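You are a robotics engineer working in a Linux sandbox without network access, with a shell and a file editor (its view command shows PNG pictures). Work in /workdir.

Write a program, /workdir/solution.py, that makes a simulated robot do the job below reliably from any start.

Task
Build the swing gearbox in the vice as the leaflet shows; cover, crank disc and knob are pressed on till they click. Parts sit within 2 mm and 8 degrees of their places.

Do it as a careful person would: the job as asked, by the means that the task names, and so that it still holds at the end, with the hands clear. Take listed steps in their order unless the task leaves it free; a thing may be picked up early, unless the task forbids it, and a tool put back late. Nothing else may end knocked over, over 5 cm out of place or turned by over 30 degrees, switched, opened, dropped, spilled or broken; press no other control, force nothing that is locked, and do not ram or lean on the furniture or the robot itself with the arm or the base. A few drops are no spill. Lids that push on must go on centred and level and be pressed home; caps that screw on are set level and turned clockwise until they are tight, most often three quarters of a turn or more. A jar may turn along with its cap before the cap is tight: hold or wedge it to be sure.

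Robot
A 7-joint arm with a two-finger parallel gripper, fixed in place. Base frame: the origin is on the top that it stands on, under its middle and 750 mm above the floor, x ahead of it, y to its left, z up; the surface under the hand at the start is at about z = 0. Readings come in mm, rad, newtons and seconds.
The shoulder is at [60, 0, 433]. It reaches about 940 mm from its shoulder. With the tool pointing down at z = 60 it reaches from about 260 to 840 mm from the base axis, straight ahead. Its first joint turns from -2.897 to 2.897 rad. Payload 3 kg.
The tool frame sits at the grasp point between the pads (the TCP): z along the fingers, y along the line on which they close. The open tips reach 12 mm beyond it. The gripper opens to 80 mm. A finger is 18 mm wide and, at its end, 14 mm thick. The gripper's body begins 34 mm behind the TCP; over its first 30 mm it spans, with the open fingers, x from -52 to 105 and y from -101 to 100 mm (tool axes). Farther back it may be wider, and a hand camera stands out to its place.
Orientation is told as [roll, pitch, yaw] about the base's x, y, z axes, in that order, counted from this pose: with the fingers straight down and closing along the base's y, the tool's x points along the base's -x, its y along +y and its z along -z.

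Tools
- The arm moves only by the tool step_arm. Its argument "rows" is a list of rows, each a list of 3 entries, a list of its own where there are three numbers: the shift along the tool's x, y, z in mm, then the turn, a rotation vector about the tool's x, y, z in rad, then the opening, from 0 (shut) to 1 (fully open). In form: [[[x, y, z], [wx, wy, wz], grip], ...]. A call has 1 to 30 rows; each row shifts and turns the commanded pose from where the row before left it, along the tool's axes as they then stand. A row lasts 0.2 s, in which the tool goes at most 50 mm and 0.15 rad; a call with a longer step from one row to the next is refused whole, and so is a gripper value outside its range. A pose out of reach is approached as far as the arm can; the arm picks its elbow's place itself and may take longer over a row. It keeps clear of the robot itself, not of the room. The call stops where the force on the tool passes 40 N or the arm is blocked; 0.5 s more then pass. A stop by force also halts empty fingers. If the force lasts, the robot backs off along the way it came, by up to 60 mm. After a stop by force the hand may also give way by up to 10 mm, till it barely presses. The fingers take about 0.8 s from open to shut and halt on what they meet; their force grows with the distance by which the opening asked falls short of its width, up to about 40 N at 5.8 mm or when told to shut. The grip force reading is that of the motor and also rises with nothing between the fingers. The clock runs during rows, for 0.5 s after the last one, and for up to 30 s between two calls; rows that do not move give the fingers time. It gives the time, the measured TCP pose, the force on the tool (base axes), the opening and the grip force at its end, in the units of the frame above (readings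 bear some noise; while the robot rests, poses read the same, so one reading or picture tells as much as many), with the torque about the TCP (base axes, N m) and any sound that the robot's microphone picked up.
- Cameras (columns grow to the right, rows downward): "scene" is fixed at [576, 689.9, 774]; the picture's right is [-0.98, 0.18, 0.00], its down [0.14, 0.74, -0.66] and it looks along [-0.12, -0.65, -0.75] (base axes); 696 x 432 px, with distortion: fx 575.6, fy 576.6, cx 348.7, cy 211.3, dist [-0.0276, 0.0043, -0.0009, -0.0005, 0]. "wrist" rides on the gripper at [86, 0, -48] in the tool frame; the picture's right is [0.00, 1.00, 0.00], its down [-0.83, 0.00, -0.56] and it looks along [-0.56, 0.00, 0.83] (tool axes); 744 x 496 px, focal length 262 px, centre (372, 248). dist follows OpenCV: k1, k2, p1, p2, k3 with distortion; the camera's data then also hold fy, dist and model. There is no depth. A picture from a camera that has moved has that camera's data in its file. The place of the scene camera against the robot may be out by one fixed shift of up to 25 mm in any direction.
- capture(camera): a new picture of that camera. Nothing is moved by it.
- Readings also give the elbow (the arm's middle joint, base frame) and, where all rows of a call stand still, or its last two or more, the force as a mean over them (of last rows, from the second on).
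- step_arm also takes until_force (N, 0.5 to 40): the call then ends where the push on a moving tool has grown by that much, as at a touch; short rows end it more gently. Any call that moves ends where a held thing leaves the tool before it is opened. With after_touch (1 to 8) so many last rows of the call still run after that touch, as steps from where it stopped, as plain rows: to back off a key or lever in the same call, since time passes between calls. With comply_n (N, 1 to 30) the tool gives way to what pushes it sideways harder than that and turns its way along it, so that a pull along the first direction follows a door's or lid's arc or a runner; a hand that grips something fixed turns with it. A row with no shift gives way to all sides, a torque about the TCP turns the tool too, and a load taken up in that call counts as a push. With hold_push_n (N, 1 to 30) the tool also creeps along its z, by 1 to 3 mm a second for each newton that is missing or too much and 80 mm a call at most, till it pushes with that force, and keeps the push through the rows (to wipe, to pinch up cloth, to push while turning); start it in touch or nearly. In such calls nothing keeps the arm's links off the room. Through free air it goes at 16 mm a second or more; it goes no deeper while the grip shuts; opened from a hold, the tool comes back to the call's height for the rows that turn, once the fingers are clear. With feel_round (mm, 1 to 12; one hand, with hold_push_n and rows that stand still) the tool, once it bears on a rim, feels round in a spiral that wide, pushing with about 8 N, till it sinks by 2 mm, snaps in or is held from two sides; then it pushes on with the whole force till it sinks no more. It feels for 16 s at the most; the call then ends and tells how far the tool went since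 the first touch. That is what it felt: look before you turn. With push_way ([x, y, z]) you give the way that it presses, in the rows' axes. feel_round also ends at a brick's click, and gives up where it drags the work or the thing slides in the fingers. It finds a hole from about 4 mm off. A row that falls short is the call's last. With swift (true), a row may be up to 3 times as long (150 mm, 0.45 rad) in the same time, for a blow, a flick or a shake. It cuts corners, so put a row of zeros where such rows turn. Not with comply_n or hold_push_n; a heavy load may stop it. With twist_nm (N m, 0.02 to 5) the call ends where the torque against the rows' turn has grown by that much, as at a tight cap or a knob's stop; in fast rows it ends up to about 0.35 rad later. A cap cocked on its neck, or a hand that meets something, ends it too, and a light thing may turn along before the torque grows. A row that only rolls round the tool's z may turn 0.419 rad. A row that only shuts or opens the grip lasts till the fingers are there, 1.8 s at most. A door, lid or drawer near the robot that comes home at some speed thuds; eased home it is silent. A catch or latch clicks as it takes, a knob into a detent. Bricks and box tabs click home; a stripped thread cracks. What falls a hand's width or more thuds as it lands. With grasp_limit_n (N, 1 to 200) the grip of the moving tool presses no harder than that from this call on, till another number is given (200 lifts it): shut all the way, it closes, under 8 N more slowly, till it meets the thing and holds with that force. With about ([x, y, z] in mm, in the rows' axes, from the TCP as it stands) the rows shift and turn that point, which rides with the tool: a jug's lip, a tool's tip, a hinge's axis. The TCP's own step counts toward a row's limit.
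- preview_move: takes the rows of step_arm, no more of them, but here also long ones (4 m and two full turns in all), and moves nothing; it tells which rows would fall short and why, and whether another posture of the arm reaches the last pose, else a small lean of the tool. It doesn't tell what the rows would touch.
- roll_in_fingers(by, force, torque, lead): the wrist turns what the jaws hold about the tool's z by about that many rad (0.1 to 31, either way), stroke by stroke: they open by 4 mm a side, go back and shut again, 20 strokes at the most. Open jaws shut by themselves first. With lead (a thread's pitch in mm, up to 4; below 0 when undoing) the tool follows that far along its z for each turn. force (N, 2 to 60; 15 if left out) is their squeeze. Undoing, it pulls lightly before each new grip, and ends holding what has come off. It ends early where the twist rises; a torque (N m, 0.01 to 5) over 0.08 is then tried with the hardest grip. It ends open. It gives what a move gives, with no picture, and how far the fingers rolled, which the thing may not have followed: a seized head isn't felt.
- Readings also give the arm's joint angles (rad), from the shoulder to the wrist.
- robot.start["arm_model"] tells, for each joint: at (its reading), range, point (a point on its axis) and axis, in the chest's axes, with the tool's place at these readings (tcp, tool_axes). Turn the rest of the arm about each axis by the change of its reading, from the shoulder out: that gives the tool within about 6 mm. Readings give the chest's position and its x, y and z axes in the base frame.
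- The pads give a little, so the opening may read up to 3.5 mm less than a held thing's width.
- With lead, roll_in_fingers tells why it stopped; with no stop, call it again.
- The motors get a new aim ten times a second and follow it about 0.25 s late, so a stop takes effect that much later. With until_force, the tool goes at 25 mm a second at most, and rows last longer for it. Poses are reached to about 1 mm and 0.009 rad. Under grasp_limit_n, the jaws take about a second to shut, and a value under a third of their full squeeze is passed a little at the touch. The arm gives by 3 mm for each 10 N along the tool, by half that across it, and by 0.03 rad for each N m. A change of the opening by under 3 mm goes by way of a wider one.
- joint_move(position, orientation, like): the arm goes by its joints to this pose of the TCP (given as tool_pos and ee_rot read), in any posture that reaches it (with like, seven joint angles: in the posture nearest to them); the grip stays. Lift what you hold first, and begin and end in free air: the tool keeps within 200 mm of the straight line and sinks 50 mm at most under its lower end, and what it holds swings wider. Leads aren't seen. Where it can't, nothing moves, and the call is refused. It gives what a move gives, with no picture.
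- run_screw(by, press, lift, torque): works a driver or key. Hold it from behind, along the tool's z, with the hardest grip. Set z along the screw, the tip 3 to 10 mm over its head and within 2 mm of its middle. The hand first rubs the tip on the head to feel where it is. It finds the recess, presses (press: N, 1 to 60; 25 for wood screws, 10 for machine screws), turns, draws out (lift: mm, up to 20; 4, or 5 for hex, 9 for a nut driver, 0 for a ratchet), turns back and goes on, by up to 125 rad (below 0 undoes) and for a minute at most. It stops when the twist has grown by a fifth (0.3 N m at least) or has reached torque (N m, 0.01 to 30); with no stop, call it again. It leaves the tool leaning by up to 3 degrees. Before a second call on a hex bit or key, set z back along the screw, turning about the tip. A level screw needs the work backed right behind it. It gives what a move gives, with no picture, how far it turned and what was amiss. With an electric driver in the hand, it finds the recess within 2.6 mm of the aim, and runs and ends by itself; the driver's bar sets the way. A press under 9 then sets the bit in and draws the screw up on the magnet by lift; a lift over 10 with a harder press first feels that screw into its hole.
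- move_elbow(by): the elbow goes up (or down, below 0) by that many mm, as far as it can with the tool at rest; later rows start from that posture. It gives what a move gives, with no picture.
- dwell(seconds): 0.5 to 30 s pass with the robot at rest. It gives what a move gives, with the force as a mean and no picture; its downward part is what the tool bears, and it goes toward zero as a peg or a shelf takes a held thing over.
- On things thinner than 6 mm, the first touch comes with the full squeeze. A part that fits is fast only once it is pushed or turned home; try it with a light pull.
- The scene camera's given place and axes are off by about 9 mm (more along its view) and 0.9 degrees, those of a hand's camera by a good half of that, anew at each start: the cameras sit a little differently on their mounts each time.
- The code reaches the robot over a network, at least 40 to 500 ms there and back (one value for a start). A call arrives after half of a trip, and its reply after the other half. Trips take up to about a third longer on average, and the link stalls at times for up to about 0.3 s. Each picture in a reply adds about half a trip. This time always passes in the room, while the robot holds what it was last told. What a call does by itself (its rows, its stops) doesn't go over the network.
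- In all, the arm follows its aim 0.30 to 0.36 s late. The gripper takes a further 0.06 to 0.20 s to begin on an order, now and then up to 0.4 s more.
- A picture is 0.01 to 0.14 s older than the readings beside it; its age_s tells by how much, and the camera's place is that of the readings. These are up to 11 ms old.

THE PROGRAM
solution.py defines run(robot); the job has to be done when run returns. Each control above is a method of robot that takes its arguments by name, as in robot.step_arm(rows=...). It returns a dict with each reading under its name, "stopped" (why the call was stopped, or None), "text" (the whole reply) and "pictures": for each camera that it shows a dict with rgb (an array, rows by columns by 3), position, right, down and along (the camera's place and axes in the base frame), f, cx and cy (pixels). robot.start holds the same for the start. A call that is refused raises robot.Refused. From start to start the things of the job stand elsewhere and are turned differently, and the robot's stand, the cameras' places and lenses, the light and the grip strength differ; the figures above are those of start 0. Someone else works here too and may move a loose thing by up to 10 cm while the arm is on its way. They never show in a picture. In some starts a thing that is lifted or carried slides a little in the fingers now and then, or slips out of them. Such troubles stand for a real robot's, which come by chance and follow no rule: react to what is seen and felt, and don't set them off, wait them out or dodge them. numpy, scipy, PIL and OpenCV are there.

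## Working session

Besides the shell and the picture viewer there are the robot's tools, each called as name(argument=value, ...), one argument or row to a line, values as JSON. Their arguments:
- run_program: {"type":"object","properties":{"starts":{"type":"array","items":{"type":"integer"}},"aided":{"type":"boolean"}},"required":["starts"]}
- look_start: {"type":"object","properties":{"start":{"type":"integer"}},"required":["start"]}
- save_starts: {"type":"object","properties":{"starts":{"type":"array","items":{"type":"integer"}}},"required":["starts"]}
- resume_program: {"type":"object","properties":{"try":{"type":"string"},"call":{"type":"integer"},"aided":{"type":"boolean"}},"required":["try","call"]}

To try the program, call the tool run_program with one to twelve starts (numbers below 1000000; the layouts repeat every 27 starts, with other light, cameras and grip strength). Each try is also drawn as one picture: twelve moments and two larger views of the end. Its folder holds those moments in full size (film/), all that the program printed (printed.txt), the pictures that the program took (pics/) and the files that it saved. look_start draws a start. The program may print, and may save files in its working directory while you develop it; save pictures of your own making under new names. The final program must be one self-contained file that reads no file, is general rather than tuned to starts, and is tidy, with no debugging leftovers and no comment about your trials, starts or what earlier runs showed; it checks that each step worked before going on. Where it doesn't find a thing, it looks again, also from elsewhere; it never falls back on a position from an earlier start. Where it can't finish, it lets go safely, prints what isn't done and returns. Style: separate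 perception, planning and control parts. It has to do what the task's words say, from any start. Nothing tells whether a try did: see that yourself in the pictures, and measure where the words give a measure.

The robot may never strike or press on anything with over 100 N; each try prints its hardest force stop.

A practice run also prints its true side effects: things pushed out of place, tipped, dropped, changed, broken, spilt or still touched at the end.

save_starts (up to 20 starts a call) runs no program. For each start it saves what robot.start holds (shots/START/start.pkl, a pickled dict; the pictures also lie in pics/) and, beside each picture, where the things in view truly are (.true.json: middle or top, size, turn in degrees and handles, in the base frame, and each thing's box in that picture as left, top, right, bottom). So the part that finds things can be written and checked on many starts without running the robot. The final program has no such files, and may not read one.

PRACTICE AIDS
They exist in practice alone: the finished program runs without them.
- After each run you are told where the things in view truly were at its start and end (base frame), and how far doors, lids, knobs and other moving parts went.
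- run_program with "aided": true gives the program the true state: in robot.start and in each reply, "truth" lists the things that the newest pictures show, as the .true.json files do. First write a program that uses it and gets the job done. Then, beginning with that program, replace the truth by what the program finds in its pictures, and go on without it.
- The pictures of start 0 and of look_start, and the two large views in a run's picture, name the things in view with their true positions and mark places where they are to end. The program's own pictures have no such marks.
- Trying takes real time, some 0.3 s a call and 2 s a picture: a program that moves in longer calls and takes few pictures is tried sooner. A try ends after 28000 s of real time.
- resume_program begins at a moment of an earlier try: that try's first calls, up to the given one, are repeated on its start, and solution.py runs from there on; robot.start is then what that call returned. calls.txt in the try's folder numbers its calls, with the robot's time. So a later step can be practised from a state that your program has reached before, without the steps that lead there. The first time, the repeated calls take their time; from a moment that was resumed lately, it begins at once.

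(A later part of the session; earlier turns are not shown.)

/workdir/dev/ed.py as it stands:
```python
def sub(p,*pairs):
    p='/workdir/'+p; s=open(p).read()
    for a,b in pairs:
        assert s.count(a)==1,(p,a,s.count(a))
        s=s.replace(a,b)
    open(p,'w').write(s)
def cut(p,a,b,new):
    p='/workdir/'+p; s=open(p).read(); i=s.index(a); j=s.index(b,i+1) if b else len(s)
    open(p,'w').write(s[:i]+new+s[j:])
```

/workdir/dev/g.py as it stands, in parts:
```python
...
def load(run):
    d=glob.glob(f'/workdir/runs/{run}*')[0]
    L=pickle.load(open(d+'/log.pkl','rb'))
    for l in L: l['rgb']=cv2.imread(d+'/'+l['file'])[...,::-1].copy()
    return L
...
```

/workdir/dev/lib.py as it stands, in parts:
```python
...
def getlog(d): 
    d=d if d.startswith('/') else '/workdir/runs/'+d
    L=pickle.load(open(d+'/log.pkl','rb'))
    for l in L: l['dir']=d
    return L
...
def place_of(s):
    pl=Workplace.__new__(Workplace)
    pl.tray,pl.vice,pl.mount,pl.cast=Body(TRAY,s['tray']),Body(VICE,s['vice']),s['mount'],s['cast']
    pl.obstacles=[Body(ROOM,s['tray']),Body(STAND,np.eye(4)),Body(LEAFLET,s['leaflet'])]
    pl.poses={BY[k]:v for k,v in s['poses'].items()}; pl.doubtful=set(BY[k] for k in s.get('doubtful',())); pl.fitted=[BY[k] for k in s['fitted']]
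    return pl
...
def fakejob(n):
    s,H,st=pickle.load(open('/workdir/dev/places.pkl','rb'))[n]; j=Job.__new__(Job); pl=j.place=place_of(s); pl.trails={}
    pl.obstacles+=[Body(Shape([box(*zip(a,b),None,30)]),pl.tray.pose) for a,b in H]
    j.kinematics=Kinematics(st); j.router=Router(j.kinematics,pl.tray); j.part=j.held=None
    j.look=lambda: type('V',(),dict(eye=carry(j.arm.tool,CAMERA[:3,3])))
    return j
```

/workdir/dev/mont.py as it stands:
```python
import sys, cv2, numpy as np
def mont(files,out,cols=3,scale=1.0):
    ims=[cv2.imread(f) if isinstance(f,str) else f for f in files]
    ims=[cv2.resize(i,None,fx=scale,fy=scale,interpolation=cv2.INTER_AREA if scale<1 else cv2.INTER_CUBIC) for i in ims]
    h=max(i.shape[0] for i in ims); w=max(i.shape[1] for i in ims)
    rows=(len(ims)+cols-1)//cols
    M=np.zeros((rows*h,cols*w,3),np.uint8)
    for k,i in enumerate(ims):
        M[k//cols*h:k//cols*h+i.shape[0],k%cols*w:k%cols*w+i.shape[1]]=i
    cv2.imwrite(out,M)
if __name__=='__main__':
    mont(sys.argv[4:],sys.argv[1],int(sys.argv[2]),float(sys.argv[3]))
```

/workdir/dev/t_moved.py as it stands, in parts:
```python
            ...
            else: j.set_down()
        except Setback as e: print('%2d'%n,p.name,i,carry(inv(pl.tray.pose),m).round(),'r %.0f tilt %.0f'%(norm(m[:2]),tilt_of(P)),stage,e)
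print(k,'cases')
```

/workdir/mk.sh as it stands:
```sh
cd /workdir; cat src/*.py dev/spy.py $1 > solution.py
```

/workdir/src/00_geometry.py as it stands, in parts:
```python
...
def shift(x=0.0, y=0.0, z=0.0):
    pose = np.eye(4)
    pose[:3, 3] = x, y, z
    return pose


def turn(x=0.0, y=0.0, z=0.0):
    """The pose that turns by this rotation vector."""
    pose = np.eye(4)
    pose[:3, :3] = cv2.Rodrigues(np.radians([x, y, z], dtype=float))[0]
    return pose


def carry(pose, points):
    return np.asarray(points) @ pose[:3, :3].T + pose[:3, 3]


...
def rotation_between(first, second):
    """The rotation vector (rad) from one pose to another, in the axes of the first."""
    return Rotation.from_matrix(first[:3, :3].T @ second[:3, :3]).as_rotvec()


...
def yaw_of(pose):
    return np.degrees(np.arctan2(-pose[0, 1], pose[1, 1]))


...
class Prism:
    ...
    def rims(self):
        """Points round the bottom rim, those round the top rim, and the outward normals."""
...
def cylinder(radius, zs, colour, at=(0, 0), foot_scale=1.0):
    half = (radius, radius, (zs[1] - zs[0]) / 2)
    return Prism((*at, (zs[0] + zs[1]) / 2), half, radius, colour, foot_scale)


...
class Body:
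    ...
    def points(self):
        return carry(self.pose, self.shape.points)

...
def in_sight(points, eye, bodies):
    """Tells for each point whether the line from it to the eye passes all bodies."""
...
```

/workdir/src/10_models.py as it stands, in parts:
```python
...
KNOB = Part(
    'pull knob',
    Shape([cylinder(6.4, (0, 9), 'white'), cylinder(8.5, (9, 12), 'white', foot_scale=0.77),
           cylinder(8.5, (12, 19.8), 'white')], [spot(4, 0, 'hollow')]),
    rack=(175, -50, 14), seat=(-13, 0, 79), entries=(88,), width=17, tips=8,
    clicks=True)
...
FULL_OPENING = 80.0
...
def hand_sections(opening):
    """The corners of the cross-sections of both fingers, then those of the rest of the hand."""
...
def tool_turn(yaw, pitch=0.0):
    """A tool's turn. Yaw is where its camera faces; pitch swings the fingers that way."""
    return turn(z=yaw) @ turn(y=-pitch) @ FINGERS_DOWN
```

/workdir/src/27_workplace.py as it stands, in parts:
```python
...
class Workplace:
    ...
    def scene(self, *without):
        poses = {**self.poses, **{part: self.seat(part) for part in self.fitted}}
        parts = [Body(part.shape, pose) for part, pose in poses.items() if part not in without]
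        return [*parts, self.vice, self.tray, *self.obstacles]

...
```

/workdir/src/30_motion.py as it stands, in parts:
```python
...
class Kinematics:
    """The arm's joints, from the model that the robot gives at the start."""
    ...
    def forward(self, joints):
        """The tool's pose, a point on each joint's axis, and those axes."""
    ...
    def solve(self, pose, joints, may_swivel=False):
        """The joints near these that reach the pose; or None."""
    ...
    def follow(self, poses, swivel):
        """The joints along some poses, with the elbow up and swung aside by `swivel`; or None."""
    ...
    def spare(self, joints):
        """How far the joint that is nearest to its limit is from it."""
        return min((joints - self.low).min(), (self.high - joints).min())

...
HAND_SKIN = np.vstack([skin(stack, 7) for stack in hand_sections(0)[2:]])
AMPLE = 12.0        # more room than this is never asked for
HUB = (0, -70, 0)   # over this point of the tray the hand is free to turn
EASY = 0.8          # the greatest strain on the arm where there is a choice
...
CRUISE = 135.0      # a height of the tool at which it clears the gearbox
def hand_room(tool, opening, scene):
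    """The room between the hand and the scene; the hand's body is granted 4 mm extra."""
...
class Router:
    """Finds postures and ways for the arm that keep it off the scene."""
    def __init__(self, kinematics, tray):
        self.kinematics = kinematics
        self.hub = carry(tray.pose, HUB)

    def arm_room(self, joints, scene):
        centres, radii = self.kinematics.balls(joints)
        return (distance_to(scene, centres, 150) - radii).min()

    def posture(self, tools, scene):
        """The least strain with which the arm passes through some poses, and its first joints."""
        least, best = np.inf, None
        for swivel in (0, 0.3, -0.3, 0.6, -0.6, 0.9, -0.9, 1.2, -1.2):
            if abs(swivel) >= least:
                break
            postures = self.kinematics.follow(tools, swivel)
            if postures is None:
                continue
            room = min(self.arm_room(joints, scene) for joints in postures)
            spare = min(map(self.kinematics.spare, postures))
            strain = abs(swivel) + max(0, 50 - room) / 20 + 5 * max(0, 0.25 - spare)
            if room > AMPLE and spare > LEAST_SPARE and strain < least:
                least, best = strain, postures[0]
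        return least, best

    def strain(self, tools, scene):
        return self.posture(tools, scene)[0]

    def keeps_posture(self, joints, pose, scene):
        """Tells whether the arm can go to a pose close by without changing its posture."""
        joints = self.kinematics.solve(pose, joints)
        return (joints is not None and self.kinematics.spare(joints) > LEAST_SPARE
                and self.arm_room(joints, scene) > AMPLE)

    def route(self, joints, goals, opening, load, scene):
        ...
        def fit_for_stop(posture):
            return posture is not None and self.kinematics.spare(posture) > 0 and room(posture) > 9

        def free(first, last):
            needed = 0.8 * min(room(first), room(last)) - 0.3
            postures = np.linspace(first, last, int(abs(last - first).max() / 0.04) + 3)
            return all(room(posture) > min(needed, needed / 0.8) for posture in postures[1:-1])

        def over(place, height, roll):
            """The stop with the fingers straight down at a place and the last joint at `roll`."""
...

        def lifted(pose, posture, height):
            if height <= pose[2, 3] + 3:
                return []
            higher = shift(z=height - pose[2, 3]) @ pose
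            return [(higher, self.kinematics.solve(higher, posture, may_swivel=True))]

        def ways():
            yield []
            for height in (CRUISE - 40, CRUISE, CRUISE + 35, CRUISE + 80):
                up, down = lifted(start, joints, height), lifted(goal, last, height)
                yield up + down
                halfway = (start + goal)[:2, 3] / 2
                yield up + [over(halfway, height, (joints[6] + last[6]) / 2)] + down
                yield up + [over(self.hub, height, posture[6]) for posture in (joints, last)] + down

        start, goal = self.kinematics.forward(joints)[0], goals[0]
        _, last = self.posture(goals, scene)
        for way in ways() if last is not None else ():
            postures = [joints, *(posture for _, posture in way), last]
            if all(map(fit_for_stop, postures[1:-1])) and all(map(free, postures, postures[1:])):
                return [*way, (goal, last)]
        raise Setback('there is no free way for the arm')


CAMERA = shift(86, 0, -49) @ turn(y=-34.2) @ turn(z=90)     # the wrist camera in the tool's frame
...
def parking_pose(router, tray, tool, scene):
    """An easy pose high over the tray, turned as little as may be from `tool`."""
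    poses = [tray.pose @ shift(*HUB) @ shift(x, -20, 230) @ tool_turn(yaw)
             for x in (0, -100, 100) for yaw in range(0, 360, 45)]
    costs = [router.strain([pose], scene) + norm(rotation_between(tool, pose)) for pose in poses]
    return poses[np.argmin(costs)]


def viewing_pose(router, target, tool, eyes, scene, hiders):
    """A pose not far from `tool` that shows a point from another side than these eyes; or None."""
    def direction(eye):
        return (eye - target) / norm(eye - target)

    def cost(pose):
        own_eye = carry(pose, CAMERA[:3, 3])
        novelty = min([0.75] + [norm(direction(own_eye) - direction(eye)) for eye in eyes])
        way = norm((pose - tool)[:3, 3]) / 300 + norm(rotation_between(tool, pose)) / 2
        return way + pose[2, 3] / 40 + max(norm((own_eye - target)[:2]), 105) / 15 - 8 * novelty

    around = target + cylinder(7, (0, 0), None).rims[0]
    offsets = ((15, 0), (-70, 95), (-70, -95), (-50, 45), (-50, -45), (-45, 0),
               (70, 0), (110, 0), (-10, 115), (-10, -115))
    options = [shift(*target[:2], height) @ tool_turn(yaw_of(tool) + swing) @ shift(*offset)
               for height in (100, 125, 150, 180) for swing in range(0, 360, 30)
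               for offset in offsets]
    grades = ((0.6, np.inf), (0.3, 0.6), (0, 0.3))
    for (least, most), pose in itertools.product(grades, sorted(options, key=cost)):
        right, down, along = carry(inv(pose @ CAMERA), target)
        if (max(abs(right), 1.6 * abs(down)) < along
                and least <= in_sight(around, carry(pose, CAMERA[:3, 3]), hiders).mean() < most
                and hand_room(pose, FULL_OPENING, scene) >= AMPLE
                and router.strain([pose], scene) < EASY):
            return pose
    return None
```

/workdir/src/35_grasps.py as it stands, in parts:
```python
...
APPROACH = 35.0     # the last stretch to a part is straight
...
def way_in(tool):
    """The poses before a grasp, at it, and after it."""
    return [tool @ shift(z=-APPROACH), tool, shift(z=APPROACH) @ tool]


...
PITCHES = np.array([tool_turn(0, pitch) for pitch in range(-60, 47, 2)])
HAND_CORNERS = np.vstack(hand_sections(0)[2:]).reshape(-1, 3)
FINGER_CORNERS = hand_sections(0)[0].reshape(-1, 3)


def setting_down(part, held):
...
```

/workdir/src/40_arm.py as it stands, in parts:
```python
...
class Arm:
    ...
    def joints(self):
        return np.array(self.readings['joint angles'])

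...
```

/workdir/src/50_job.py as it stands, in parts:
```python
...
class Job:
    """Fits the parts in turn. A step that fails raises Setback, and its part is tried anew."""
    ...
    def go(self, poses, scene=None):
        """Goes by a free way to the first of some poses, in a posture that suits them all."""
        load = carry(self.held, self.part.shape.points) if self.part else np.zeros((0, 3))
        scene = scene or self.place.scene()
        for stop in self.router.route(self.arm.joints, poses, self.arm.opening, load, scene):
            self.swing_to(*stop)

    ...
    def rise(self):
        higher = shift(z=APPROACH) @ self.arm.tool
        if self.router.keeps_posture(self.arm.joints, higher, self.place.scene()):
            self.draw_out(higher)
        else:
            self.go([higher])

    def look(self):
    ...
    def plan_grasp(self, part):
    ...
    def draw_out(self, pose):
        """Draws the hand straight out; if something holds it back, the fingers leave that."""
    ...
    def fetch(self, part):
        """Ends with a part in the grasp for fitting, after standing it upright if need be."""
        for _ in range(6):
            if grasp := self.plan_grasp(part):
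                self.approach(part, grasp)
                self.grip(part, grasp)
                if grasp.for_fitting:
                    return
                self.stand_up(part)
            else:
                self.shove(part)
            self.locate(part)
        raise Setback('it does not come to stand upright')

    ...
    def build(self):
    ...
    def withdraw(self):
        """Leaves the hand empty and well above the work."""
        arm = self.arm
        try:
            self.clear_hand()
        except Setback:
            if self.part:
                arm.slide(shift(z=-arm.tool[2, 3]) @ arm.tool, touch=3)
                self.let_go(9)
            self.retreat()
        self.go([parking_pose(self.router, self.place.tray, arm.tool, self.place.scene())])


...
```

```bash
cd /workdir && cat > dev/t_n2.py <<'E'
from lib import *
j=fakejob(21); pl=j.place; sc=pl.scene(KNOB); K=j.kinematics
print(K.low,K.high,K.points[0], carry(inv(pl.tray.pose),(192,0,0)))
for z in (60,100,150,200):
  for x in (220,240,260,280,300,320,350,380):
    T=shift(x,0,z)@tool_turn(180); q=K.follow([T],0)
    print(z,x,'%.2f'%j.router.strain([T],sc),'%.2f'%j.router.strain([T@turn(z=90)],sc),'%.0f'%hand_room(T,80,sc),q and (q[0],'%.2f %.0f'%(K.spare(q[0]),j.router.arm_room(q[0],sc))))
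E
./py t_n2.py
```

```text
[-2.86 -1.73 -2.86  0.1  -2.86 -0.58 -3.65] [2.86 1.73 2.86 3.04 2.86 3.12 2.08] [ 60.     0.19 433.  ] [ 313.86 -129.09    0.31]
60 220 inf inf 12 (array([-0.  ,  0.78,  0.  ,  3.13, -0.  , -0.77, -3.14]), '-0.20 -32')
60 240 inf inf 12 (array([-0.  ,  0.72,  0.  ,  3.11, -0.  , -0.68, -3.14]), '-0.11 -12')
60 260 inf inf 12 (array([-0.  ,  0.66,  0.  ,  3.07, -0.  , -0.6 , -3.14]), '-0.04 -2')
60 280 inf inf 12 (array([-0.  ,  0.63,  0.  ,  3.04, -0.  , -0.52, -3.14]), '-0.00 3')
60 300 inf inf 12 (array([-0.  ,  0.6 ,  0.  ,  3.  , -0.  , -0.45, -3.14]), '0.04 8')
60 320 1.89 1.89 12 (array([-0.  ,  0.57,  0.  ,  2.96, -0.  , -0.39, -3.14]), '0.08 11')
60 350 0.60 0.60 12 (array([-0.  ,  0.55,  0.  ,  2.89, -0.  , -0.3 , -3.14]), '0.15 14')
60 380 0.70 0.60 12 (array([-0.  ,  0.55,  0.  ,  2.81, -0.  , -0.22, -3.14]), '0.22 15')
100 220 inf inf 12 (array([-0.  ,  0.51,  0.  ,  3.25, -0.  , -0.62, -3.14]), '-0.21 -32')
100 240 inf inf 12 (array([-0.  ,  0.45,  0.  ,  3.21, -0.  , -0.53, -3.14]), '-0.17 -12')
100 260 inf inf 12 (array([-0.  ,  0.41,  0.  ,  3.17, -0.  , -0.44, -3.14]), '-0.14 8')
100 280 inf inf 12 (array([-0.  ,  0.39,  0.  ,  3.13, -0.  , -0.37, -3.14]), '-0.09 28')
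100 300 inf inf 12 (array([-0.  ,  0.37,  0.  ,  3.08, -0.  , -0.31, -3.14]), '-0.05 46')
100 320 1.50 1.49 12 (array([-0.  ,  0.36,  0.  ,  3.04, -0.  , -0.26, -3.14]), '0.00 48')
100 350 1.70 1.54 12 (array([-0.  ,  0.36,  0.  ,  2.96, -0.  , -0.18, -3.14]), '0.08 48')
100 380 0.77 0.77 12 (array([-0.  ,  0.37,  0.  ,  2.88, -0.  , -0.11, -3.14]), '0.16 44')
150 220 inf inf 12 (array([-0.  , -0.01,  0.  ,  3.38,  0.  , -0.23, -3.14]), '-0.34 -22')
150 240 inf inf 12 (array([-0.  , -0.01,  0.  ,  3.33,  0.  , -0.18, -3.14]), '-0.29 -5')
150 260 inf inf 12 (array([-0.  ,  0.  ,  0.  ,  3.28,  0.  , -0.14, -3.14]), '-0.24 13')
150 280 inf inf 12 (array([-0.  ,  0.02,  0.  ,  3.22,  0.  , -0.1 , -3.14]), '-0.19 32')
150 300 inf inf 12 (array([-0.  ,  0.04,  0.  ,  3.17,  0.  , -0.07, -3.14]), '-0.13 51')
150 320 inf inf 12 (array([-0.  ,  0.06,  0.  ,  3.11,  0.  , -0.03, -3.14]), '-0.08 71')
150 350 2.15 1.39 12 (array([-0.  ,  0.1 ,  0.  ,  3.03, -0.  ,  0.02, -3.14]), '0.01 78')
150 380 0.77 0.77 12 (array([-0.  ,  0.14,  0.  ,  2.94, -0.  ,  0.06, -3.14]), '0.10 78')
200 220 inf inf 12 (array([-0.  , -0.9 ,  0.  ,  3.5 , -0.  ,  0.54, -3.14]), '-0.46 19')
200 240 inf inf 12 (array([-0.  , -0.64,  0.  ,  3.42, -0.  ,  0.37, -3.14]), '-0.38 29')
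200 260 inf inf 12 (array([-0.  , -0.5 ,  0.  ,  3.35, -0.  ,  0.3 , -3.14]), '-0.31 41')
200 280 inf inf 12 (array([-0.  , -0.4 ,  0.  ,  3.28, -0.  ,  0.26, -3.14]), '-0.24 56')
200 300 inf inf 12 (array([-0.  , -0.32,  0.  ,  3.22, -0.  ,  0.25, -3.14]), '-0.18 72')
200 320 inf inf 12 (array([-0.  , -0.26,  0.  ,  3.16, -0.  ,  0.24, -3.14]), '-0.12 78')
200 350 inf inf 12 (array([-0.  , -0.17,  0.  ,  3.06, -0.  ,  0.25, -3.14]), '-0.03 78')
200 380 1.98 1.98 12 (array([-0.  , -0.1 ,  0.  ,  2.97, -0.  ,  0.27, -3.14]), '0.06 78')
```

```bash
cd /workdir && cat > dev/e1.py <<'E'
from ed import *
cut('src/30_motion.py','''def viewing_pose(''',None,'''def viewing_pose(router, target, tool, eyes, scene, hiders):
    """A pose not far from `tool` that shows a point from another side than these eyes; or None.

    The hand may lean for it where the point is very near to the robot or very far from it.
    """
    def direction(eye):
        return (eye - target) / norm(eye - target)

    def option(lean, height, swing, offset):
        pose = (shift(*target[:2]) @ turn(*lean * hinge) @ shift(z=height)
                @ tool_turn(yaw_of(tool) + swing) @ shift(*offset))
        ray = direction(carry(pose, CAMERA[:3, 3]))
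        novelty = min([0.75] + [norm(ray - direction(eye)) for eye in eyes])
        way = norm((pose - tool)[:3, 3]) / 300 + norm(rotation_between(tool, pose)) / 2
        return way + height / 40 + abs(lean) / 20 - 8 * novelty, pose

    reach = norm(target[:2])
    hinge = np.cross((0, 0, 1), target) / reach
    leans = (0, 20, 40) if reach < 340 else (0, -20) if reach > 780 else (0,)
    offsets = ((15, 0), (-70, 95), (-70, -95), (-50, 45), (-50, -45), (-45, 0))
    choices = itertools.product(leans, (100, 125, 150, 180), range(0, 360, 30), offsets)
    options = sorted(itertools.starmap(option, choices), key=lambda each: each[0])
    around = target + cylinder(7, (0, 0), None).rims[0]
    for (least, most), (_, pose) in itertools.product(((0.6, 2), (0.3, 0.6), (0, 0.3)), options):
        right, down, along = carry(inv(pose @ CAMERA), target)
        if (max(abs(right), 1.6 * abs(down)) < along
                and least <= in_sight(around, carry(pose, CAMERA[:3, 3]), hiders).mean() < most
                and hand_room(pose, FULL_OPENING, scene) >= AMPLE
                and router.strain([pose], scene) < EASY):
            return pose
    return None


''')
sub('src/30_motion.py',
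('''        def lifted(pose, posture, height):
            if height <= pose[2, 3] + 3:
                return []
            higher = shift(z=height - pose[2, 3]) @ pose
''','''        def lifted(pose, posture, height, drawn_in):
            """The stop over a pose, and by so much nearer to the hub; none if it is high enough."""
            if height <= pose[2, 3] + 3:
                return []
            inward = (self.hub - pose[:3, 3])[:2]
            higher = shift(*inward * drawn_in / (norm(inward) + 1), height - pose[2, 3]) @ pose
'''),
('''            for height in (CRUISE - 40, CRUISE, CRUISE + 35, CRUISE + 80):
                up, down = lifted(start, joints, height), lifted(goal, last, height)
''','''            for drawn_in, height in itertools.product((0, 70), CRUISE + np.r_[-40, 0, 35, 80]):
                up = lifted(start, joints, height, drawn_in)
                down = lifted(goal, last, height, drawn_in)
'''))
sub('src/50_job.py',
('''        higher = shift(z=APPROACH) @ self.arm.tool
        if self.router.keeps_posture(self.arm.joints, higher, self.place.scene()):
            self.draw_out(higher)
        else:
            self.go([higher])
''','''        higher, scene = shift(z=APPROACH) @ self.arm.tool, self.place.scene()
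        if self.router.keeps_posture(self.arm.joints, higher, scene):
            self.draw_out(higher)
        elif self.router.strain([higher], scene) < np.inf:
            self.go([higher])
        else:
            self.park()

    def park(self):
        self.go([parking_pose(self.router, self.place.tray, self.arm.tool, self.place.scene())])
'''),
('''        self.go([parking_pose(self.router, self.place.tray, arm.tool, self.place.scene())])
''','''        self.park()
'''))
E
./py e1.py; timeout 550 ./py t_near.py
```

```text
21 pull knob (192, 0) 0 0 3 views [171, 167, 149](2s) grasp False tilt 160(10s) approach(11s) lift(11s) OK 0(11s)
21 pull knob (170, 0) 0 0 3 views [171, 168, 150](2s) grasp False tilt 152(14s) approach(14s) lift(14s) OK 0(14s)
21 pull knob (220, 0) 0 0 3 views [189, 167, 172](3s) grasp False tilt 160(19s) approach(19s) lift(19s) OK 0(20s)
21 pull knob (250, 0) 0 0 3 views [168, 168, 167](2s) grasp False tilt 168(23s) approach(23s) lift(23s) OK 0(23s)
21 pull knob (192, 0) 90 0 3 views [191, 169, 172](2s) grasp False tilt 138(5s) approach(5s) lift(5s) OK 0(5s)
21 crank disc (192, 0) 0 0 3 views [174, 172, 154](2s) grasp False tilt 144(8s) approach(8s) lift(8s) OK 0(8s)
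21 crank gear (192, 0) 0 0 3 views [172, 169, 151](2s) grasp False tilt 160(8s) approach(8s) lift(8s) OK 0(8s)
```

```bash
cd /workdir && sh mk.sh && sed -i 's/stage,e)$/stage,e,flush=True)/' dev/t_moved.py && (timeout 3000 ./py t_moved.py 1 7 > /tmp/mc1 2>&1 &)
```

```text
(no output)
```

run_program(
  starts=[102,101],
  aided=true,
)

```text
start 102: the program ran to its end; ended at 448 s after 276 calls; force stops 0; side effects: none; picture: runs/047_start102/film.png
truly, at the start (base frame, mm): thrust washer middle [548.0, 251.0, 20.0], turned -135.0 degrees; crank gear middle [549.0, 37.0, 34.0], turned 9.0 degrees; clutch shaft middle [590.0, 208.0, 42.0], turned -135.0 degrees; worm wheel middle [644.0, 240.0, 20.0], turned -135.0 degrees; clutch spring middle [629.0, 170.0, 20.0], turned -135.0 degrees; gearbox cover middle [431.0, 0.0, 21.0], turned -135.0 degrees; crank disc middle [672.0, 83.0, 8.0], turned 158.0 degrees; pull knob middle [261.0, 56.0, 11.0], turned -173.0 degrees; gearbox housing middle [500.0, 125.0, 35.0], turned -135.0 degrees; gearbox tray middle [506.0, 131.0, 11.0], turned -135.0 degrees; gearbox leaflet middle [674.0, -109.0, 133.0], turned -133.0 degrees
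truly, at the end (base frame, mm): gearbox cover middle [505.0, 130.0, 67.0], turned -135.0 degrees; crank disc middle [497.0, 121.0, 76.0], turned -134.0 degrees; pull knob middle [514.0, 139.0, 90.0], turned 67.0 degrees; gearbox housing middle [499.0, 124.0, 35.0], turned -135.0 degrees; gearbox tray middle [506.0, 131.0, 11.0], turned -135.0 degrees; gearbox leaflet middle [674.0, -109.0, 133.0], turned -133.0 degrees
The gearbox is built.

start 101: the program ran to its end; ended at 473 s after 265 calls; force stops 0; side effects: none; picture: runs/047_start101/film.png
truly, at the start (base frame, mm): thrust washer middle [477.0, 180.0, 20.0], turned -135.0 degrees; crank gear middle [600.0, 1.0, 21.0], turned 144.0 degrees; clutch shaft middle [520.0, 138.0, 42.0], turned -135.0 degrees; worm wheel middle [573.0, 170.0, 20.0], turned -135.0 degrees; clutch spring middle [559.0, 99.0, 20.0], turned -135.0 degrees; gearbox cover middle [361.0, -71.0, 21.0], turned -135.0 degrees; crank disc middle [450.0, -26.0, 16.0], turned 177.0 degrees; pull knob middle [491.0, -4.0, 19.0], turned 17.0 degrees; gearbox leaflet middle [652.0, -156.0, 133.0], turned -133.0 degrees; gearbox housing middle [429.0, 54.0, 35.0], turned -135.0 degrees; gearbox tray middle [435.0, 60.0, 11.0], turned -135.0 degrees; blue work shorts middle [166.0, -315.0, 29.0], its own corners (two of the hem, then the upper outer ends) [[110.0, -323.0, 2.0], [185.0, -384.0, 1.0], [185.0, -391.0, 35.0], [105.0, -377.0, 1.0]], the middle of its top edge [237.0, -370.0, 55.0], 24% lying open
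truly, at the end (base frame, mm): clutch shaft middle [443.0, 68.0, 60.0], turned -145.0 degrees; gearbox cover middle [434.0, 59.0, 67.0], turned -135.0 degrees; crank disc middle [426.0, 51.0, 76.0], turned -136.0 degrees; pull knob middle [443.0, 68.0, 90.0], turned 67.0 degrees; gearbox housing middle [428.0, 53.0, 35.0], turned -135.0 degrees; gearbox tray middle [435.0, 60.0, 11.0], turned -135.0 degrees; gearbox leaflet middle [652.0, -156.0, 133.0], turned -133.0 degrees
The gearbox is built.
```

```bash
cd /workdir && ./py t_sum.py 047; cat /tmp/mc1
```

```text
047_start101 n 8 xy 0.9 z 0.0..1.2 tilt 0 yaw 1 | thr 0 insp -1.0 pre 1.2 0.8 blue 0.89 snaps 3 F 2 ARM 99
047_start102 n 8 xy 1.1 z 0.0..1.2 tilt 0 yaw 1 | thr 0 insp -0.9 pre 1.7 0.5 blue 0.84 snaps 3 F 3 ARM 99
      # SAG [[0.0, 0.0], [-1.2, 2.0], [-0.8, 2.2], [-2.0, 5.6], [-2.5, 7.7], [-2.4, 8.5]]
```

```bash
cd /workdir && sed -n 258,264p runs/040_start102/calls.txt; ./py -c 1 2>/dev/null; cat py; grep -n 'grasp pull knob' -B3 runs/047_start102/notes.txt | grep -v cand | head; grep 'locate/look_at/look ' runs/047_start102/notes.txt | tail -7
```

```text
258 494.6 s joint_move
259 494.7 s capture
260 497.1 s joint_move
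261 497.2 s capture
262 499.3 s joint_move
263 499.4 s capture
264 502.6 s joint_move
#!/bin/sh
cd /workdir/dev; export OMP_NUM_THREADS=1 OPENBLAS_NUM_THREADS=1; PYTHONPATH=$PYTHONPATH:/workdir/dev exec python "$@"
631:# grasp pull knob False 0.00 172.00 17.00
--
707:# grasp pull knob True 0.00 180.00 17
192 fetch/locate/look_at/look x041.png
224 locate/look_at/look x046.png
226 locate/look_at/look x047.png
228 locate/look_at/look x048.png
249 fetch/locate/look_at/look x050.png
251 fetch/locate/look_at/look x051.png
253 fetch/locate/look_at/look x052.png
```

```bash
cd /workdir && cat > /tmp/e.py <<'E'
FROM='047_start102'; AT=224
def experiment(job,spy):
    job.get_bearings=lambda: None
    job.build(); job.withdraw()
E
sh mk.sh "dev/resume.py /tmp/e.py"
```

```text
(no output)
```

resume_program(
  try="040_start102",
  call=261,
)

```text
start 102: the program crashed; ended at 923 s after 211 calls; force stops 0; side effects: none; picture: runs/048_start102/film.png
truly, at the start (base frame, mm): thrust washer middle [548.0, 251.0, 20.0], turned -135.0 degrees; crank gear middle [549.0, 37.0, 34.0], turned 9.0 degrees; clutch shaft middle [590.0, 208.0, 42.0], turned -135.0 degrees; worm wheel middle [644.0, 240.0, 20.0], turned -135.0 degrees; clutch spring middle [629.0, 170.0, 20.0], turned -135.0 degrees; gearbox cover middle [431.0, 0.0, 21.0], turned -135.0 degrees; crank disc middle [672.0, 83.0, 8.0], turned 158.0 degrees; pull knob middle [261.0, 56.0, 11.0], turned -173.0 degrees; gearbox housing middle [500.0, 125.0, 35.0], turned -135.0 degrees; gearbox tray middle [506.0, 131.0, 11.0], turned -135.0 degrees; gearbox leaflet middle [674.0, -109.0, 133.0], turned -133.0 degrees
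truly, at the end (base frame, mm): clutch shaft middle [513.0, 139.0, 60.0], turned -135.0 degrees; gearbox cover middle [504.0, 130.0, 67.0], turned -135.0 degrees; crank disc middle [496.0, 122.0, 76.0], turned -136.0 degrees; pull knob middle [192.0, -1.0, 11.0], turned -171.0 degrees; gearbox housing middle [499.0, 124.0, 35.0], turned -135.0 degrees; gearbox tray middle [506.0, 131.0, 11.0], turned -135.0 degrees; blue work shorts middle [237.0, -244.0, 29.0], its own corners (two of the hem, then the upper outer ends) [[180.0, -252.0, 2.0], [256.0, -313.0, 1.0], [256.0, -321.0, 35.0], [176.0, -306.0, 1.0]], the middle of its top edge [308.0, -299.0, 55.0], 24% lying open; gearbox leaflet middle [674.0, -109.0, 133.0], turned -133.0 degrees
pull knob: there is no free way for the arm.
pull knob: there is no free way for the arm.
pull knob: there is no free way for the arm.
pull knob: there is no free way for the arm.
pull knob: there is no free way for the arm.
pull knob: there is no free way for the arm.
pull knob: there is no free way for the arm.
pull knob: there is no free way for the arm.
Traceback (most recent call last):
  File "solution.py", line 2134, in run
    try: experiment(job,spy)
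         ~~~~~~~~~~^^^^^^^^^
  File "solution.py", line 2140, in experiment
    job.build(); job.withdraw()
    ~~~~~~~~~^^
  File "solution.py", line 2029, in build
    self.fit(part)
    ~~~~~~~~^^^^^^
  File "solution.py", line 1990, in fit
    self.fetch(part)
    ~~~~~~~~~~^^^^^^
  File "solution.py", line 1909, in fetch
    self.approach(part, grasp)
    ~~~~~~~~~~~~~^^^^^^^^^^^^^
  File "solution.py", line 1834, in approach
    self.go(way_in(grasp.tool))
    ~~~~~~~^^^^^^^^^^^^^^^^^^^^
  File "solution.py", line 1662, in go
    for stop in self.router.route(self.arm.joints, poses, self.arm.opening, load, scene):
                ~~~~~~~~~~~~~~~~~^^^^^^^^^^^^^^^^^^^^^^^^^^^^^^^^^^^^^^^^^^^^^^^^^^^^^^^
  File "solution.py", line 1234, in route
    raise Setback('there is no free way for the arm')
<run_path>.Setback: there is no free way for the arm
```

```bash
cd /workdir && grep -v '^# cand' runs/048_start102/notes.txt | grep -v survey | head -40 | cut -c1-150; cat /tmp/mc1
```

```text
# resumed at 224
1 500s _run_code/<module>/run/resumed [402.9 233.6 195.4] y135 F [ 1. -0. -1.] w 80.1 q3 -0.0 
2 502s locate/look_at/go/swing_to/jump [ 106.9 -133.2   98.7] y-120 F [0. 0. 0.] w 80.1 q3 -0.0 
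3 locate/look_at/look x000.png
4 505s locate/look_at/go/swing_to/jump [ 115.8 -167.6   98.9] y150 F [ 0. -1. -1.] w 80.1 q3 0.6 
5 locate/look_at/look x001.png
6 508s locate/look_at/go/swing_to/jump [204.  -55.9 124.3] y150 F [ 0. -0. -1.] w 80.1 q3 0.6 
7 locate/look_at/look x002.png
# on seat pull knob [ 237.08 -120.48  -79.06] -0.00 0.00
19 532s locate/look_at/go/swing_to/jump [276.3   7.4  61. ] y45 F [0. 0. 0.] w 80.1 q3 -0.3 
20 locate/look_at/look x008.png
21 537s locate/look_at/go/swing_to/jump [309.9   8.2  69. ] y135 F [-0. -0. -0.] w 80.1 q3 -0.6 
22 locate/look_at/look x009.png
23 539s locate/look_at/go/swing_to/jump [ 223.6 -103.8   75.9] y134 F [ 1.  1. -0.] w 80.1 q3 0.0 
24 locate/look_at/look x010.png
# grasp pull knob False 0.00 164.00 17.00
25 547s fetch/approach/open_to/set_opening [ 223.6 -103.7   75.8] y134 F [ 0. -1.  0.] w 29.2 q3 0.0 
# SETBACK pull knob there is no free way for the arm
26 550s clear_hand/rise/go/swing_to/jump [ 223.6 -103.7  110.8] y134 F [-0. -0.  1.] w 29.2 q3 -0.6 
# rough vice [-1.44 -0.1 ] [ 0.32 -0.34]
# vice 0.79 [ 0.33 -0.34  0.  ] 0.49
38 570s review/inspect/look_at/go/swing_to/jump [-3.6 -4.6 99.2] y15 F [-0.  0.  1.] w 80.2 q3 -0.6 
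39 review/inspect/look_at/look x016.png
40 572s review/inspect/look_at/go/swing_to/jump [78.1  3.8 99.1] y45 F [-1.  0.  0.] w 80.2 q3 -0.0 
41 review/inspect/look_at/look x017.png
# vice 0.70 [-0.31 -0.58  0.  ] 0.65
# inspect 0.93
# on seat crank disc [-0.01 -0.68 -0.19] -1.71 0.00
42 577s locate/look_at/go/swing_to/jump [219.1 -18.3  53. ] y77 F [-1.  1. -1.] w 80.2 q3 -0.3 
43 locate/look_at/look x018.png
44 580s locate/look_at/go/swing_to/jump [284.8 -39.7  75.5] y137 F [ 1. -0. -0.] w 80.2 q3 -0.3 
45 locate/look_at/look x019.png
46 582s locate/look_at/go/swing_to/jump [ 199.1 -182.6   89.6] y165 F [ 1.  0. -1.] w 80.2 q3 -0.0 
47 locate/look_at/look x020.png
# grasp pull knob False 0.00 164.00 17.00
48 592s fetch/approach/open_to/set_opening [ 199.3 -182.1   89.5] y166 F [ 0. -2.  0.] w 29.1 q3 -0.0 
# SETBACK pull knob there is no free way for the arm
49 595s clear_hand/rise/go/swing_to/jump [ 199.1 -182.1  124.5] y166 F [-1.  0.  0.] w 29.1 q3 -1.2 
# rough vice [-1.78  0.24] [-0.15 -0.06]
# vice 0.77 [-0.14 -0.04  0.  ] 0.14
```

```bash
cd /workdir && cat > dev/t_n3.py <<'E'
import lib
from lib import *
L=getlog('048_start102'); l=[x for x in L if x['n']==24][0]; s=[x for x in L if x['n']>24][0]['state']; pl=place_of(s)
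K=Kinematics(pickle.load(open('/workdir/runs/047_start102/start.pkl','rb'))); R=Router(K,pl.tray)
j=Job.__new__(Job); j.place,j.router=pl,R
g=j.plan_grasp(KNOB); sc=pl.scene(); W=way_in(g.tool); st,q=R.posture(W,sc)
print(st,q,W[0][:3,3],W[1][:3,3],yaw_of(W[0]),[hand_room(w,g.opening,sc) for w in W], q is not None and (R.arm_room(q,sc),K.spare(q)))
for d in (0,70):
  for h in (95,135,170,215):
    inward=(R.hub-W[0][:3,3])[:2]; H=shift(*inward*d/norm(inward),h-W[0][2,3])@W[0]; p=K.solve(H,q,True)
    print(d,h,p,p is not None and (K.spare(p),R.arm_room(p,sc),hand_room(H,g.opening,sc),[round(hand_room(K.forward(x)[0],g.opening,sc),1) for x in np.linspace(q,p,6)]))
E
./py t_n3.py
```

```text
1.2776081718579584 [ 1.29  0.77 -0.6   2.89  1.86  0.63  1.94] [207.81  -0.62  51.88] [198.17  -0.66  18.23] -179.7731194370448 [np.float64(12.0), np.float64(4.02484579075859), np.float64(12.0)] (np.float64(78.0), np.float64(0.13360563194131703))
0 95 [ 1.37  0.54 -0.74  3.01  1.64  0.53  2.09] (np.float64(-0.008178711156907159), np.float64(71.62103896129395), np.float64(12.0), [np.float64(12.0), np.float64(12.0), np.float64(12.0), np.float64(12.0), np.float64(12.0), np.float64(12.0)])
0 135 [ 1.61  0.17 -1.17  3.18  1.05  0.31  2.5 ] (np.float64(-0.42517068372022315), np.float64(42.10508237147374), np.float64(12.0), [np.float64(12.0), np.float64(12.0), np.float64(12.0), np.float64(12.0), np.float64(12.0), np.float64(12.0)])
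0 170 [-0.06 -0.33  0.13  3.3   0.13  0.44  3.07] (np.float64(-0.9889579285798535), np.float64(38.38958442978635), np.float64(12.0), [np.float64(12.0), np.float64(-4.0), np.float64(-15.5), np.float64(6.8), np.float64(12.0), np.float64(12.0)])
0 215 [-0.11 -0.74  0.26  3.32  0.26  0.84  3.  ] (np.float64(-0.9218309514212337), np.float64(71.27558880801263), np.float64(12.0), [np.float64(12.0), np.float64(-6.2), np.float64(0.9), np.float64(12.0), np.float64(12.0), np.float64(12.0)])
70 95 [ 1.37  0.51 -0.77  2.9   1.38  0.52  2.35] (np.float64(-0.275117459107467), np.float64(78.0), np.float64(12.0), [np.float64(12.0), np.float64(12.0), np.float64(12.0), np.float64(12.0), np.float64(12.0), np.float64(12.0)])
70 135 [ 1.56  0.24 -1.08  3.02  0.93  0.42  2.68] (np.float64(-0.598131205139083), np.float64(78.0), np.float64(12.0), [np.float64(12.0), np.float64(12.0), np.float64(12.0), np.float64(12.0), np.float64(12.0), np.float64(12.0)])
70 170 [ 2.27  0.36 -1.79  3.06  0.87  0.63  2.73] (np.float64(-0.6506155622745116), np.float64(78.0), np.float64(12.0), [np.float64(12.0), np.float64(12.0), np.float64(12.0), np.float64(12.0), np.float64(12.0), np.float64(12.0)])
70 215 [ 0.46 -0.43 -0.4   3.13 -0.21  0.7   3.43] (np.float64(-1.3518984210717706), np.float64(78.0), np.float64(12.0), [np.float64(12.0), np.float64(12.0), np.float64(12.0), np.float64(12.0), np.float64(12.0), np.float64(12.0)])
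```

```bash
cd /workdir && pkill -f t_moved; cat /tmp/mc1; cat > dev/e1.py <<'E'
from ed import *
cut('src/30_motion.py','''        def lifted(pose''','''        start, goal = self''','''        def lifted(pose, posture, height):
            if height <= pose[2, 3] + 3:
                return []
            higher = shift(z=height - pose[2, 3]) @ pose
            return [(higher, self.kinematics.solve(higher, posture, may_swivel=True))]

        def escape(posture):
            """The stops from a cramped posture to the hub, the first of them found by trial."""
            at_hub, dice = over(self.hub, CRUISE + 20, posture[6]), np.random.default_rng(0)
            for spread in np.linspace(0.02, 0.3, 200) if at_hub[1] is not None else ():
                near = posture + dice.normal(0, spread, 7)
                if fit_for_stop(near) and free(posture, near) and free(near, at_hub[1]):
                    return [(self.kinematics.forward(near)[0], near), at_hub]
            return [at_hub]

        def ways():
            yield []
            for height in (CRUISE - 40, CRUISE, CRUISE + 35, CRUISE + 80):
                up, down = lifted(start, joints, height), lifted(goal, last, height)
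                yield up + down
                halfway = (start + goal)[:2, 3] / 2
                yield up + [over(halfway, height, (joints[6] + last[6]) / 2)] + down
                yield up + [over(self.hub, height, posture[6]) for posture in (joints, last)] + down
            yield escape(joints) + escape(last)[::-1]

''')
E
./py e1.py; sh mk.sh "dev/resume.py /tmp/e.py"; cat > dev/t_n4.py <<'E'
from lib import *
for n in range(27):
    j=fakejob(n); R=j.router; sc=j.place.scene(); b=np.degrees(np.arctan2(R.hub[1],R.hub[0]))
    print(n,'%.0f'%norm(R.hub[:2]),*['%.2f'%R.strain([shift(*R.hub[:2],h)@tool_turn(b)],sc) for h in (135,155,215)],end=' | ')
E
./py t_n4.py
```

```text
273 cases
0 536 0.00 0.00 0.00 | 1 520 0.00 0.00 0.00 | 2 537 0.00 0.00 0.00 | 3 490 0.00 0.00 0.00 | 4 520 0.00 0.00 0.00 | 5 537 0.00 0.00 0.00 | 6 491 0.00 0.00 0.00 | 7 520 0.00 0.00 0.00 | 8 490 0.00 0.00 0.00 | 9 536 0.00 0.00 0.00 | 10 490 0.00 0.00 0.00 | 11 537 0.00 0.00 0.00 | 12 490 0.00 0.00 0.00 | 13 490 0.00 0.00 0.00 | 14 490 0.00 0.00 0.00 | 15 444 0.00 0.00 0.00 | 16 490 0.00 0.00 0.00 | 17 491 0.00 0.00 0.00 | 18 491 0.00 0.00 0.00 | 19 490 0.00 0.00 0.00 | 20 400 0.35 0.45 0.59 | 21 490 0.00 0.00 0.00 | 22 490 0.00 0.00 0.00 | 23 521 0.00 0.00 0.00 | 24 490 0.00 0.00 0.00 | 25 536 0.00 0.00 0.00 | 26 491 0.00 0.00 0.00 | 
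```

resume_program(
  try="040_start102",
  call=261,
)

```text
start 102: the program ran to its end; ended at 636 s after 78 calls; force stops 0; side effects: none; picture: runs/049_start102/film.png
truly, at the start (base frame, mm): thrust washer middle [548.0, 251.0, 20.0], turned -135.0 degrees; crank gear middle [549.0, 37.0, 34.0], turned 9.0 degrees; clutch shaft middle [590.0, 208.0, 42.0], turned -135.0 degrees; worm wheel middle [644.0, 240.0, 20.0], turned -135.0 degrees; clutch spring middle [629.0, 170.0, 20.0], turned -135.0 degrees; gearbox cover middle [431.0, 0.0, 21.0], turned -135.0 degrees; crank disc middle [672.0, 83.0, 8.0], turned 158.0 degrees; pull knob middle [261.0, 56.0, 11.0], turned -173.0 degrees; gearbox housing middle [500.0, 125.0, 35.0], turned -135.0 degrees; gearbox tray middle [506.0, 131.0, 11.0], turned -135.0 degrees; gearbox leaflet middle [674.0, -109.0, 133.0], turned -133.0 degrees
truly, at the end (base frame, mm): clutch shaft middle [513.0, 139.0, 60.0], turned -135.0 degrees; gearbox cover middle [504.0, 130.0, 67.0], turned -135.0 degrees; crank disc middle [496.0, 122.0, 76.0], turned -136.0 degrees; pull knob middle [513.0, 139.0, 90.0], turned -151.0 degrees; gearbox housing middle [499.0, 124.0, 35.0], turned -135.0 degrees; gearbox tray middle [506.0, 131.0, 11.0], turned -135.0 degrees; gearbox leaflet middle [674.0, -109.0, 133.0], turned -133.0 degrees
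```

```bash
cd /workdir && grep -v '^# cand' runs/049_start102/notes.txt | grep -v survey | sed -n 17,45p | cut -c1-150
```

```text
25 547s fetch/approach/open_to/set_opening [ 224.1 -103.9   75.8] y135 F [0. 0. 0.] w 29.1 q3 0.0 
26 549s fetch/approach/go/swing_to/jump [ 222.6 -109.8   76.8] y135 F [-0. -0.  1.] w 29.1 q3 0.0 
27 550s fetch/approach/go/swing_to/jump [ -1.7 -70.2 153.9] y174 F [0. 1. 1.] w 29.1 q3 0.0 
28 554s fetch/approach/go/swing_to/jump [ -1.9 -70.4 153.6] y48 F [ 0. -0.  0.] w 29.1 q3 -0.0 
29 558s fetch/approach/go/swing_to/jump [ 302.  -125.7   49.9] y-46 F [-1.  0. -0.] w 29.1 q3 -0.5 
30 559s fetch/approach/go/swing_to/jump [ 301.  -119.7   50.9] y-45 F [-0.  1.  0.] w 29.1 q3 -0.6 
# on seat pull knob [ 325.56 -130.17  -79.06] -0.00 0.00
31 fetch/approach/look x011.png
# pregrasp 3.09 0.37
32 561s fetch/grip/slide [ 308.6 -125.2   19.7] y-45 F [-0.  0.  0.] w 29.1 q3 -0.5 
33 562s fetch/grip/settle/jump [ 308.3 -125.6   17.6] y-45 F [ 0.  0. -0.] w 29.1 q3 -0.5 
34 563s fetch/grip/set_opening [ 308.3 -125.6   17.5] y-45 F [ 1. -0.  1.] w 15.9 q3 -0.5 
35 565s fetch/stand_up/lift/draw_out/slide [ 308.3 -125.5   52.1] y-45 F [0. 0. 1.] w 15.9 q3 -0.5 
# free spot 0.00 [  -0. -220.] 0.00
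36 567s fetch/stand_up/set_down/go/swing_to/jump [ 308.6 -125.2   93.7] y-45 F [ 0. -0.  0.] w 15.9 q3 -0.6 
37 570s fetch/stand_up/set_down/go/swing_to/swing_to/swing_to/jump [ 229.2 -142.3   76.9] y57 F [-0. -0. -0.] w 15.9 q3 -0.4 
38 573s fetch/stand_up/set_down/go/swing_to/swing_to/swing_to/jump [ 151.5 -166.7   70.4] y157 F [-0. -0. -0.] w 15.9 q3 -0.3 
39 576s fetch/stand_up/set_down/go/swing_to/swing_to/swing_to/jump [  74.4 -194.1   75.7] y-100 F [-0. -0. -0.] w 15.9 q3 -0.1 
40 578s fetch/stand_up/set_down/go/swing_to/swing_to/swing_to/jump [  -2.  -220.1   94. ] y-0 F [0. 1. 0.] w 15.9 q3 0.1 
41 579s fetch/stand_up/set_down/go/swing_to/jump [  -1.7 -219.7   52.5] y-0 F [ 1. -0. -1.] w 15.9 q3 0.1 
42 581s fetch/stand_up/set_down/slide [  -1.8 -219.5   25.4] y-0 F [ 1. -1. -0.] w 15.9 q3 0.0 
43 582s fetch/stand_up/set_down/slide [  -1.6 -220.4   17.5] y-0 F [1. 0. 0.] w 15.9 q3 0.0 
44 584s fetch/stand_up/set_down/let_go/set_opening [  -1.7 -220.5   17.4] y0 F [ 0. -0. -0.] w 24.9 q3 0.0 
45 586s fetch/stand_up/set_down/retreat/draw_out/slide [ -11.7 -220.5   51.1] y0 F [-0. -1.  0.] w 24.9 q3 0.0 
46 588s fetch/locate/look_at/open_to/set_opening [ -11.7 -220.8   51.1] y0 F [ 0. -0.  1.] w 79.8 q3 0.0 
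47 589s fetch/locate/look_at/go/swing_to/jump [ -10.3 -220.5   99.7] y0 F [ 0. -0. -0.] w 79.8 q3 0.0 
48 fetch/locate/look_at/look x012.png
49 591s fetch/locate/look_at/go/swing_to/jump [  74.5 -125.2   98.8] y0 F [ 0.  1. -1.] w 79.8 q3 0.0 
50 fetch/locate/look_at/look x013.png
```

```bash
cd /workdir && cat > dev/e1.py <<'E'
from ed import *
sub('src/30_motion.py',
('''        self.hub = carry(tray.pose, HUB)
''','''        self.hub = carry(tray.pose, HUB)
        self.tried = []     # the tool's poses in past grasps; repeating one counts as a strain
'''),
('''                least, best = strain, postures[0]
        return least, best
''','''                least, best = strain, postures[0]
        repeats = sum(norm(carry(tool - old, HAND_CORNERS), axis=1).max() < 25
                      for tool in tools for old in self.tried)
        return least + 0.5 * repeats, best
'''),
('''AMPLE = 12.0 ''','''FINGER_CORNERS = hand_sections(0)[0].reshape(-1, 3)
HAND_CORNERS = np.vstack(hand_sections(0)[2:]).reshape(-1, 3)
AMPLE = 12.0 '''))
sub('src/35_grasps.py',('''HAND_CORNERS = np.vstack(hand_sections(0)[2:]).reshape(-1, 3)
FINGER_CORNERS = hand_sections(0)[0].reshape(-1, 3)
''',''))
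sub('src/50_job.py',('''            if grasp := self.plan_grasp(part):
''','''            if grasp := self.plan_grasp(part):
                self.router.tried.append(grasp.tool)
'''))
E
./py e1.py; ./py t_sum.py 03 | grep -o 'yaw [0-9]*' | sort | uniq -c; sh mk.sh; (timeout 3000 ./py t_moved.py 0 7 > /tmp/mc1 2>&1 &)
```

```text
     34 yaw 0
     17 yaw 1
      9 yaw 2
      2 yaw 3
      2 yaw 4
```

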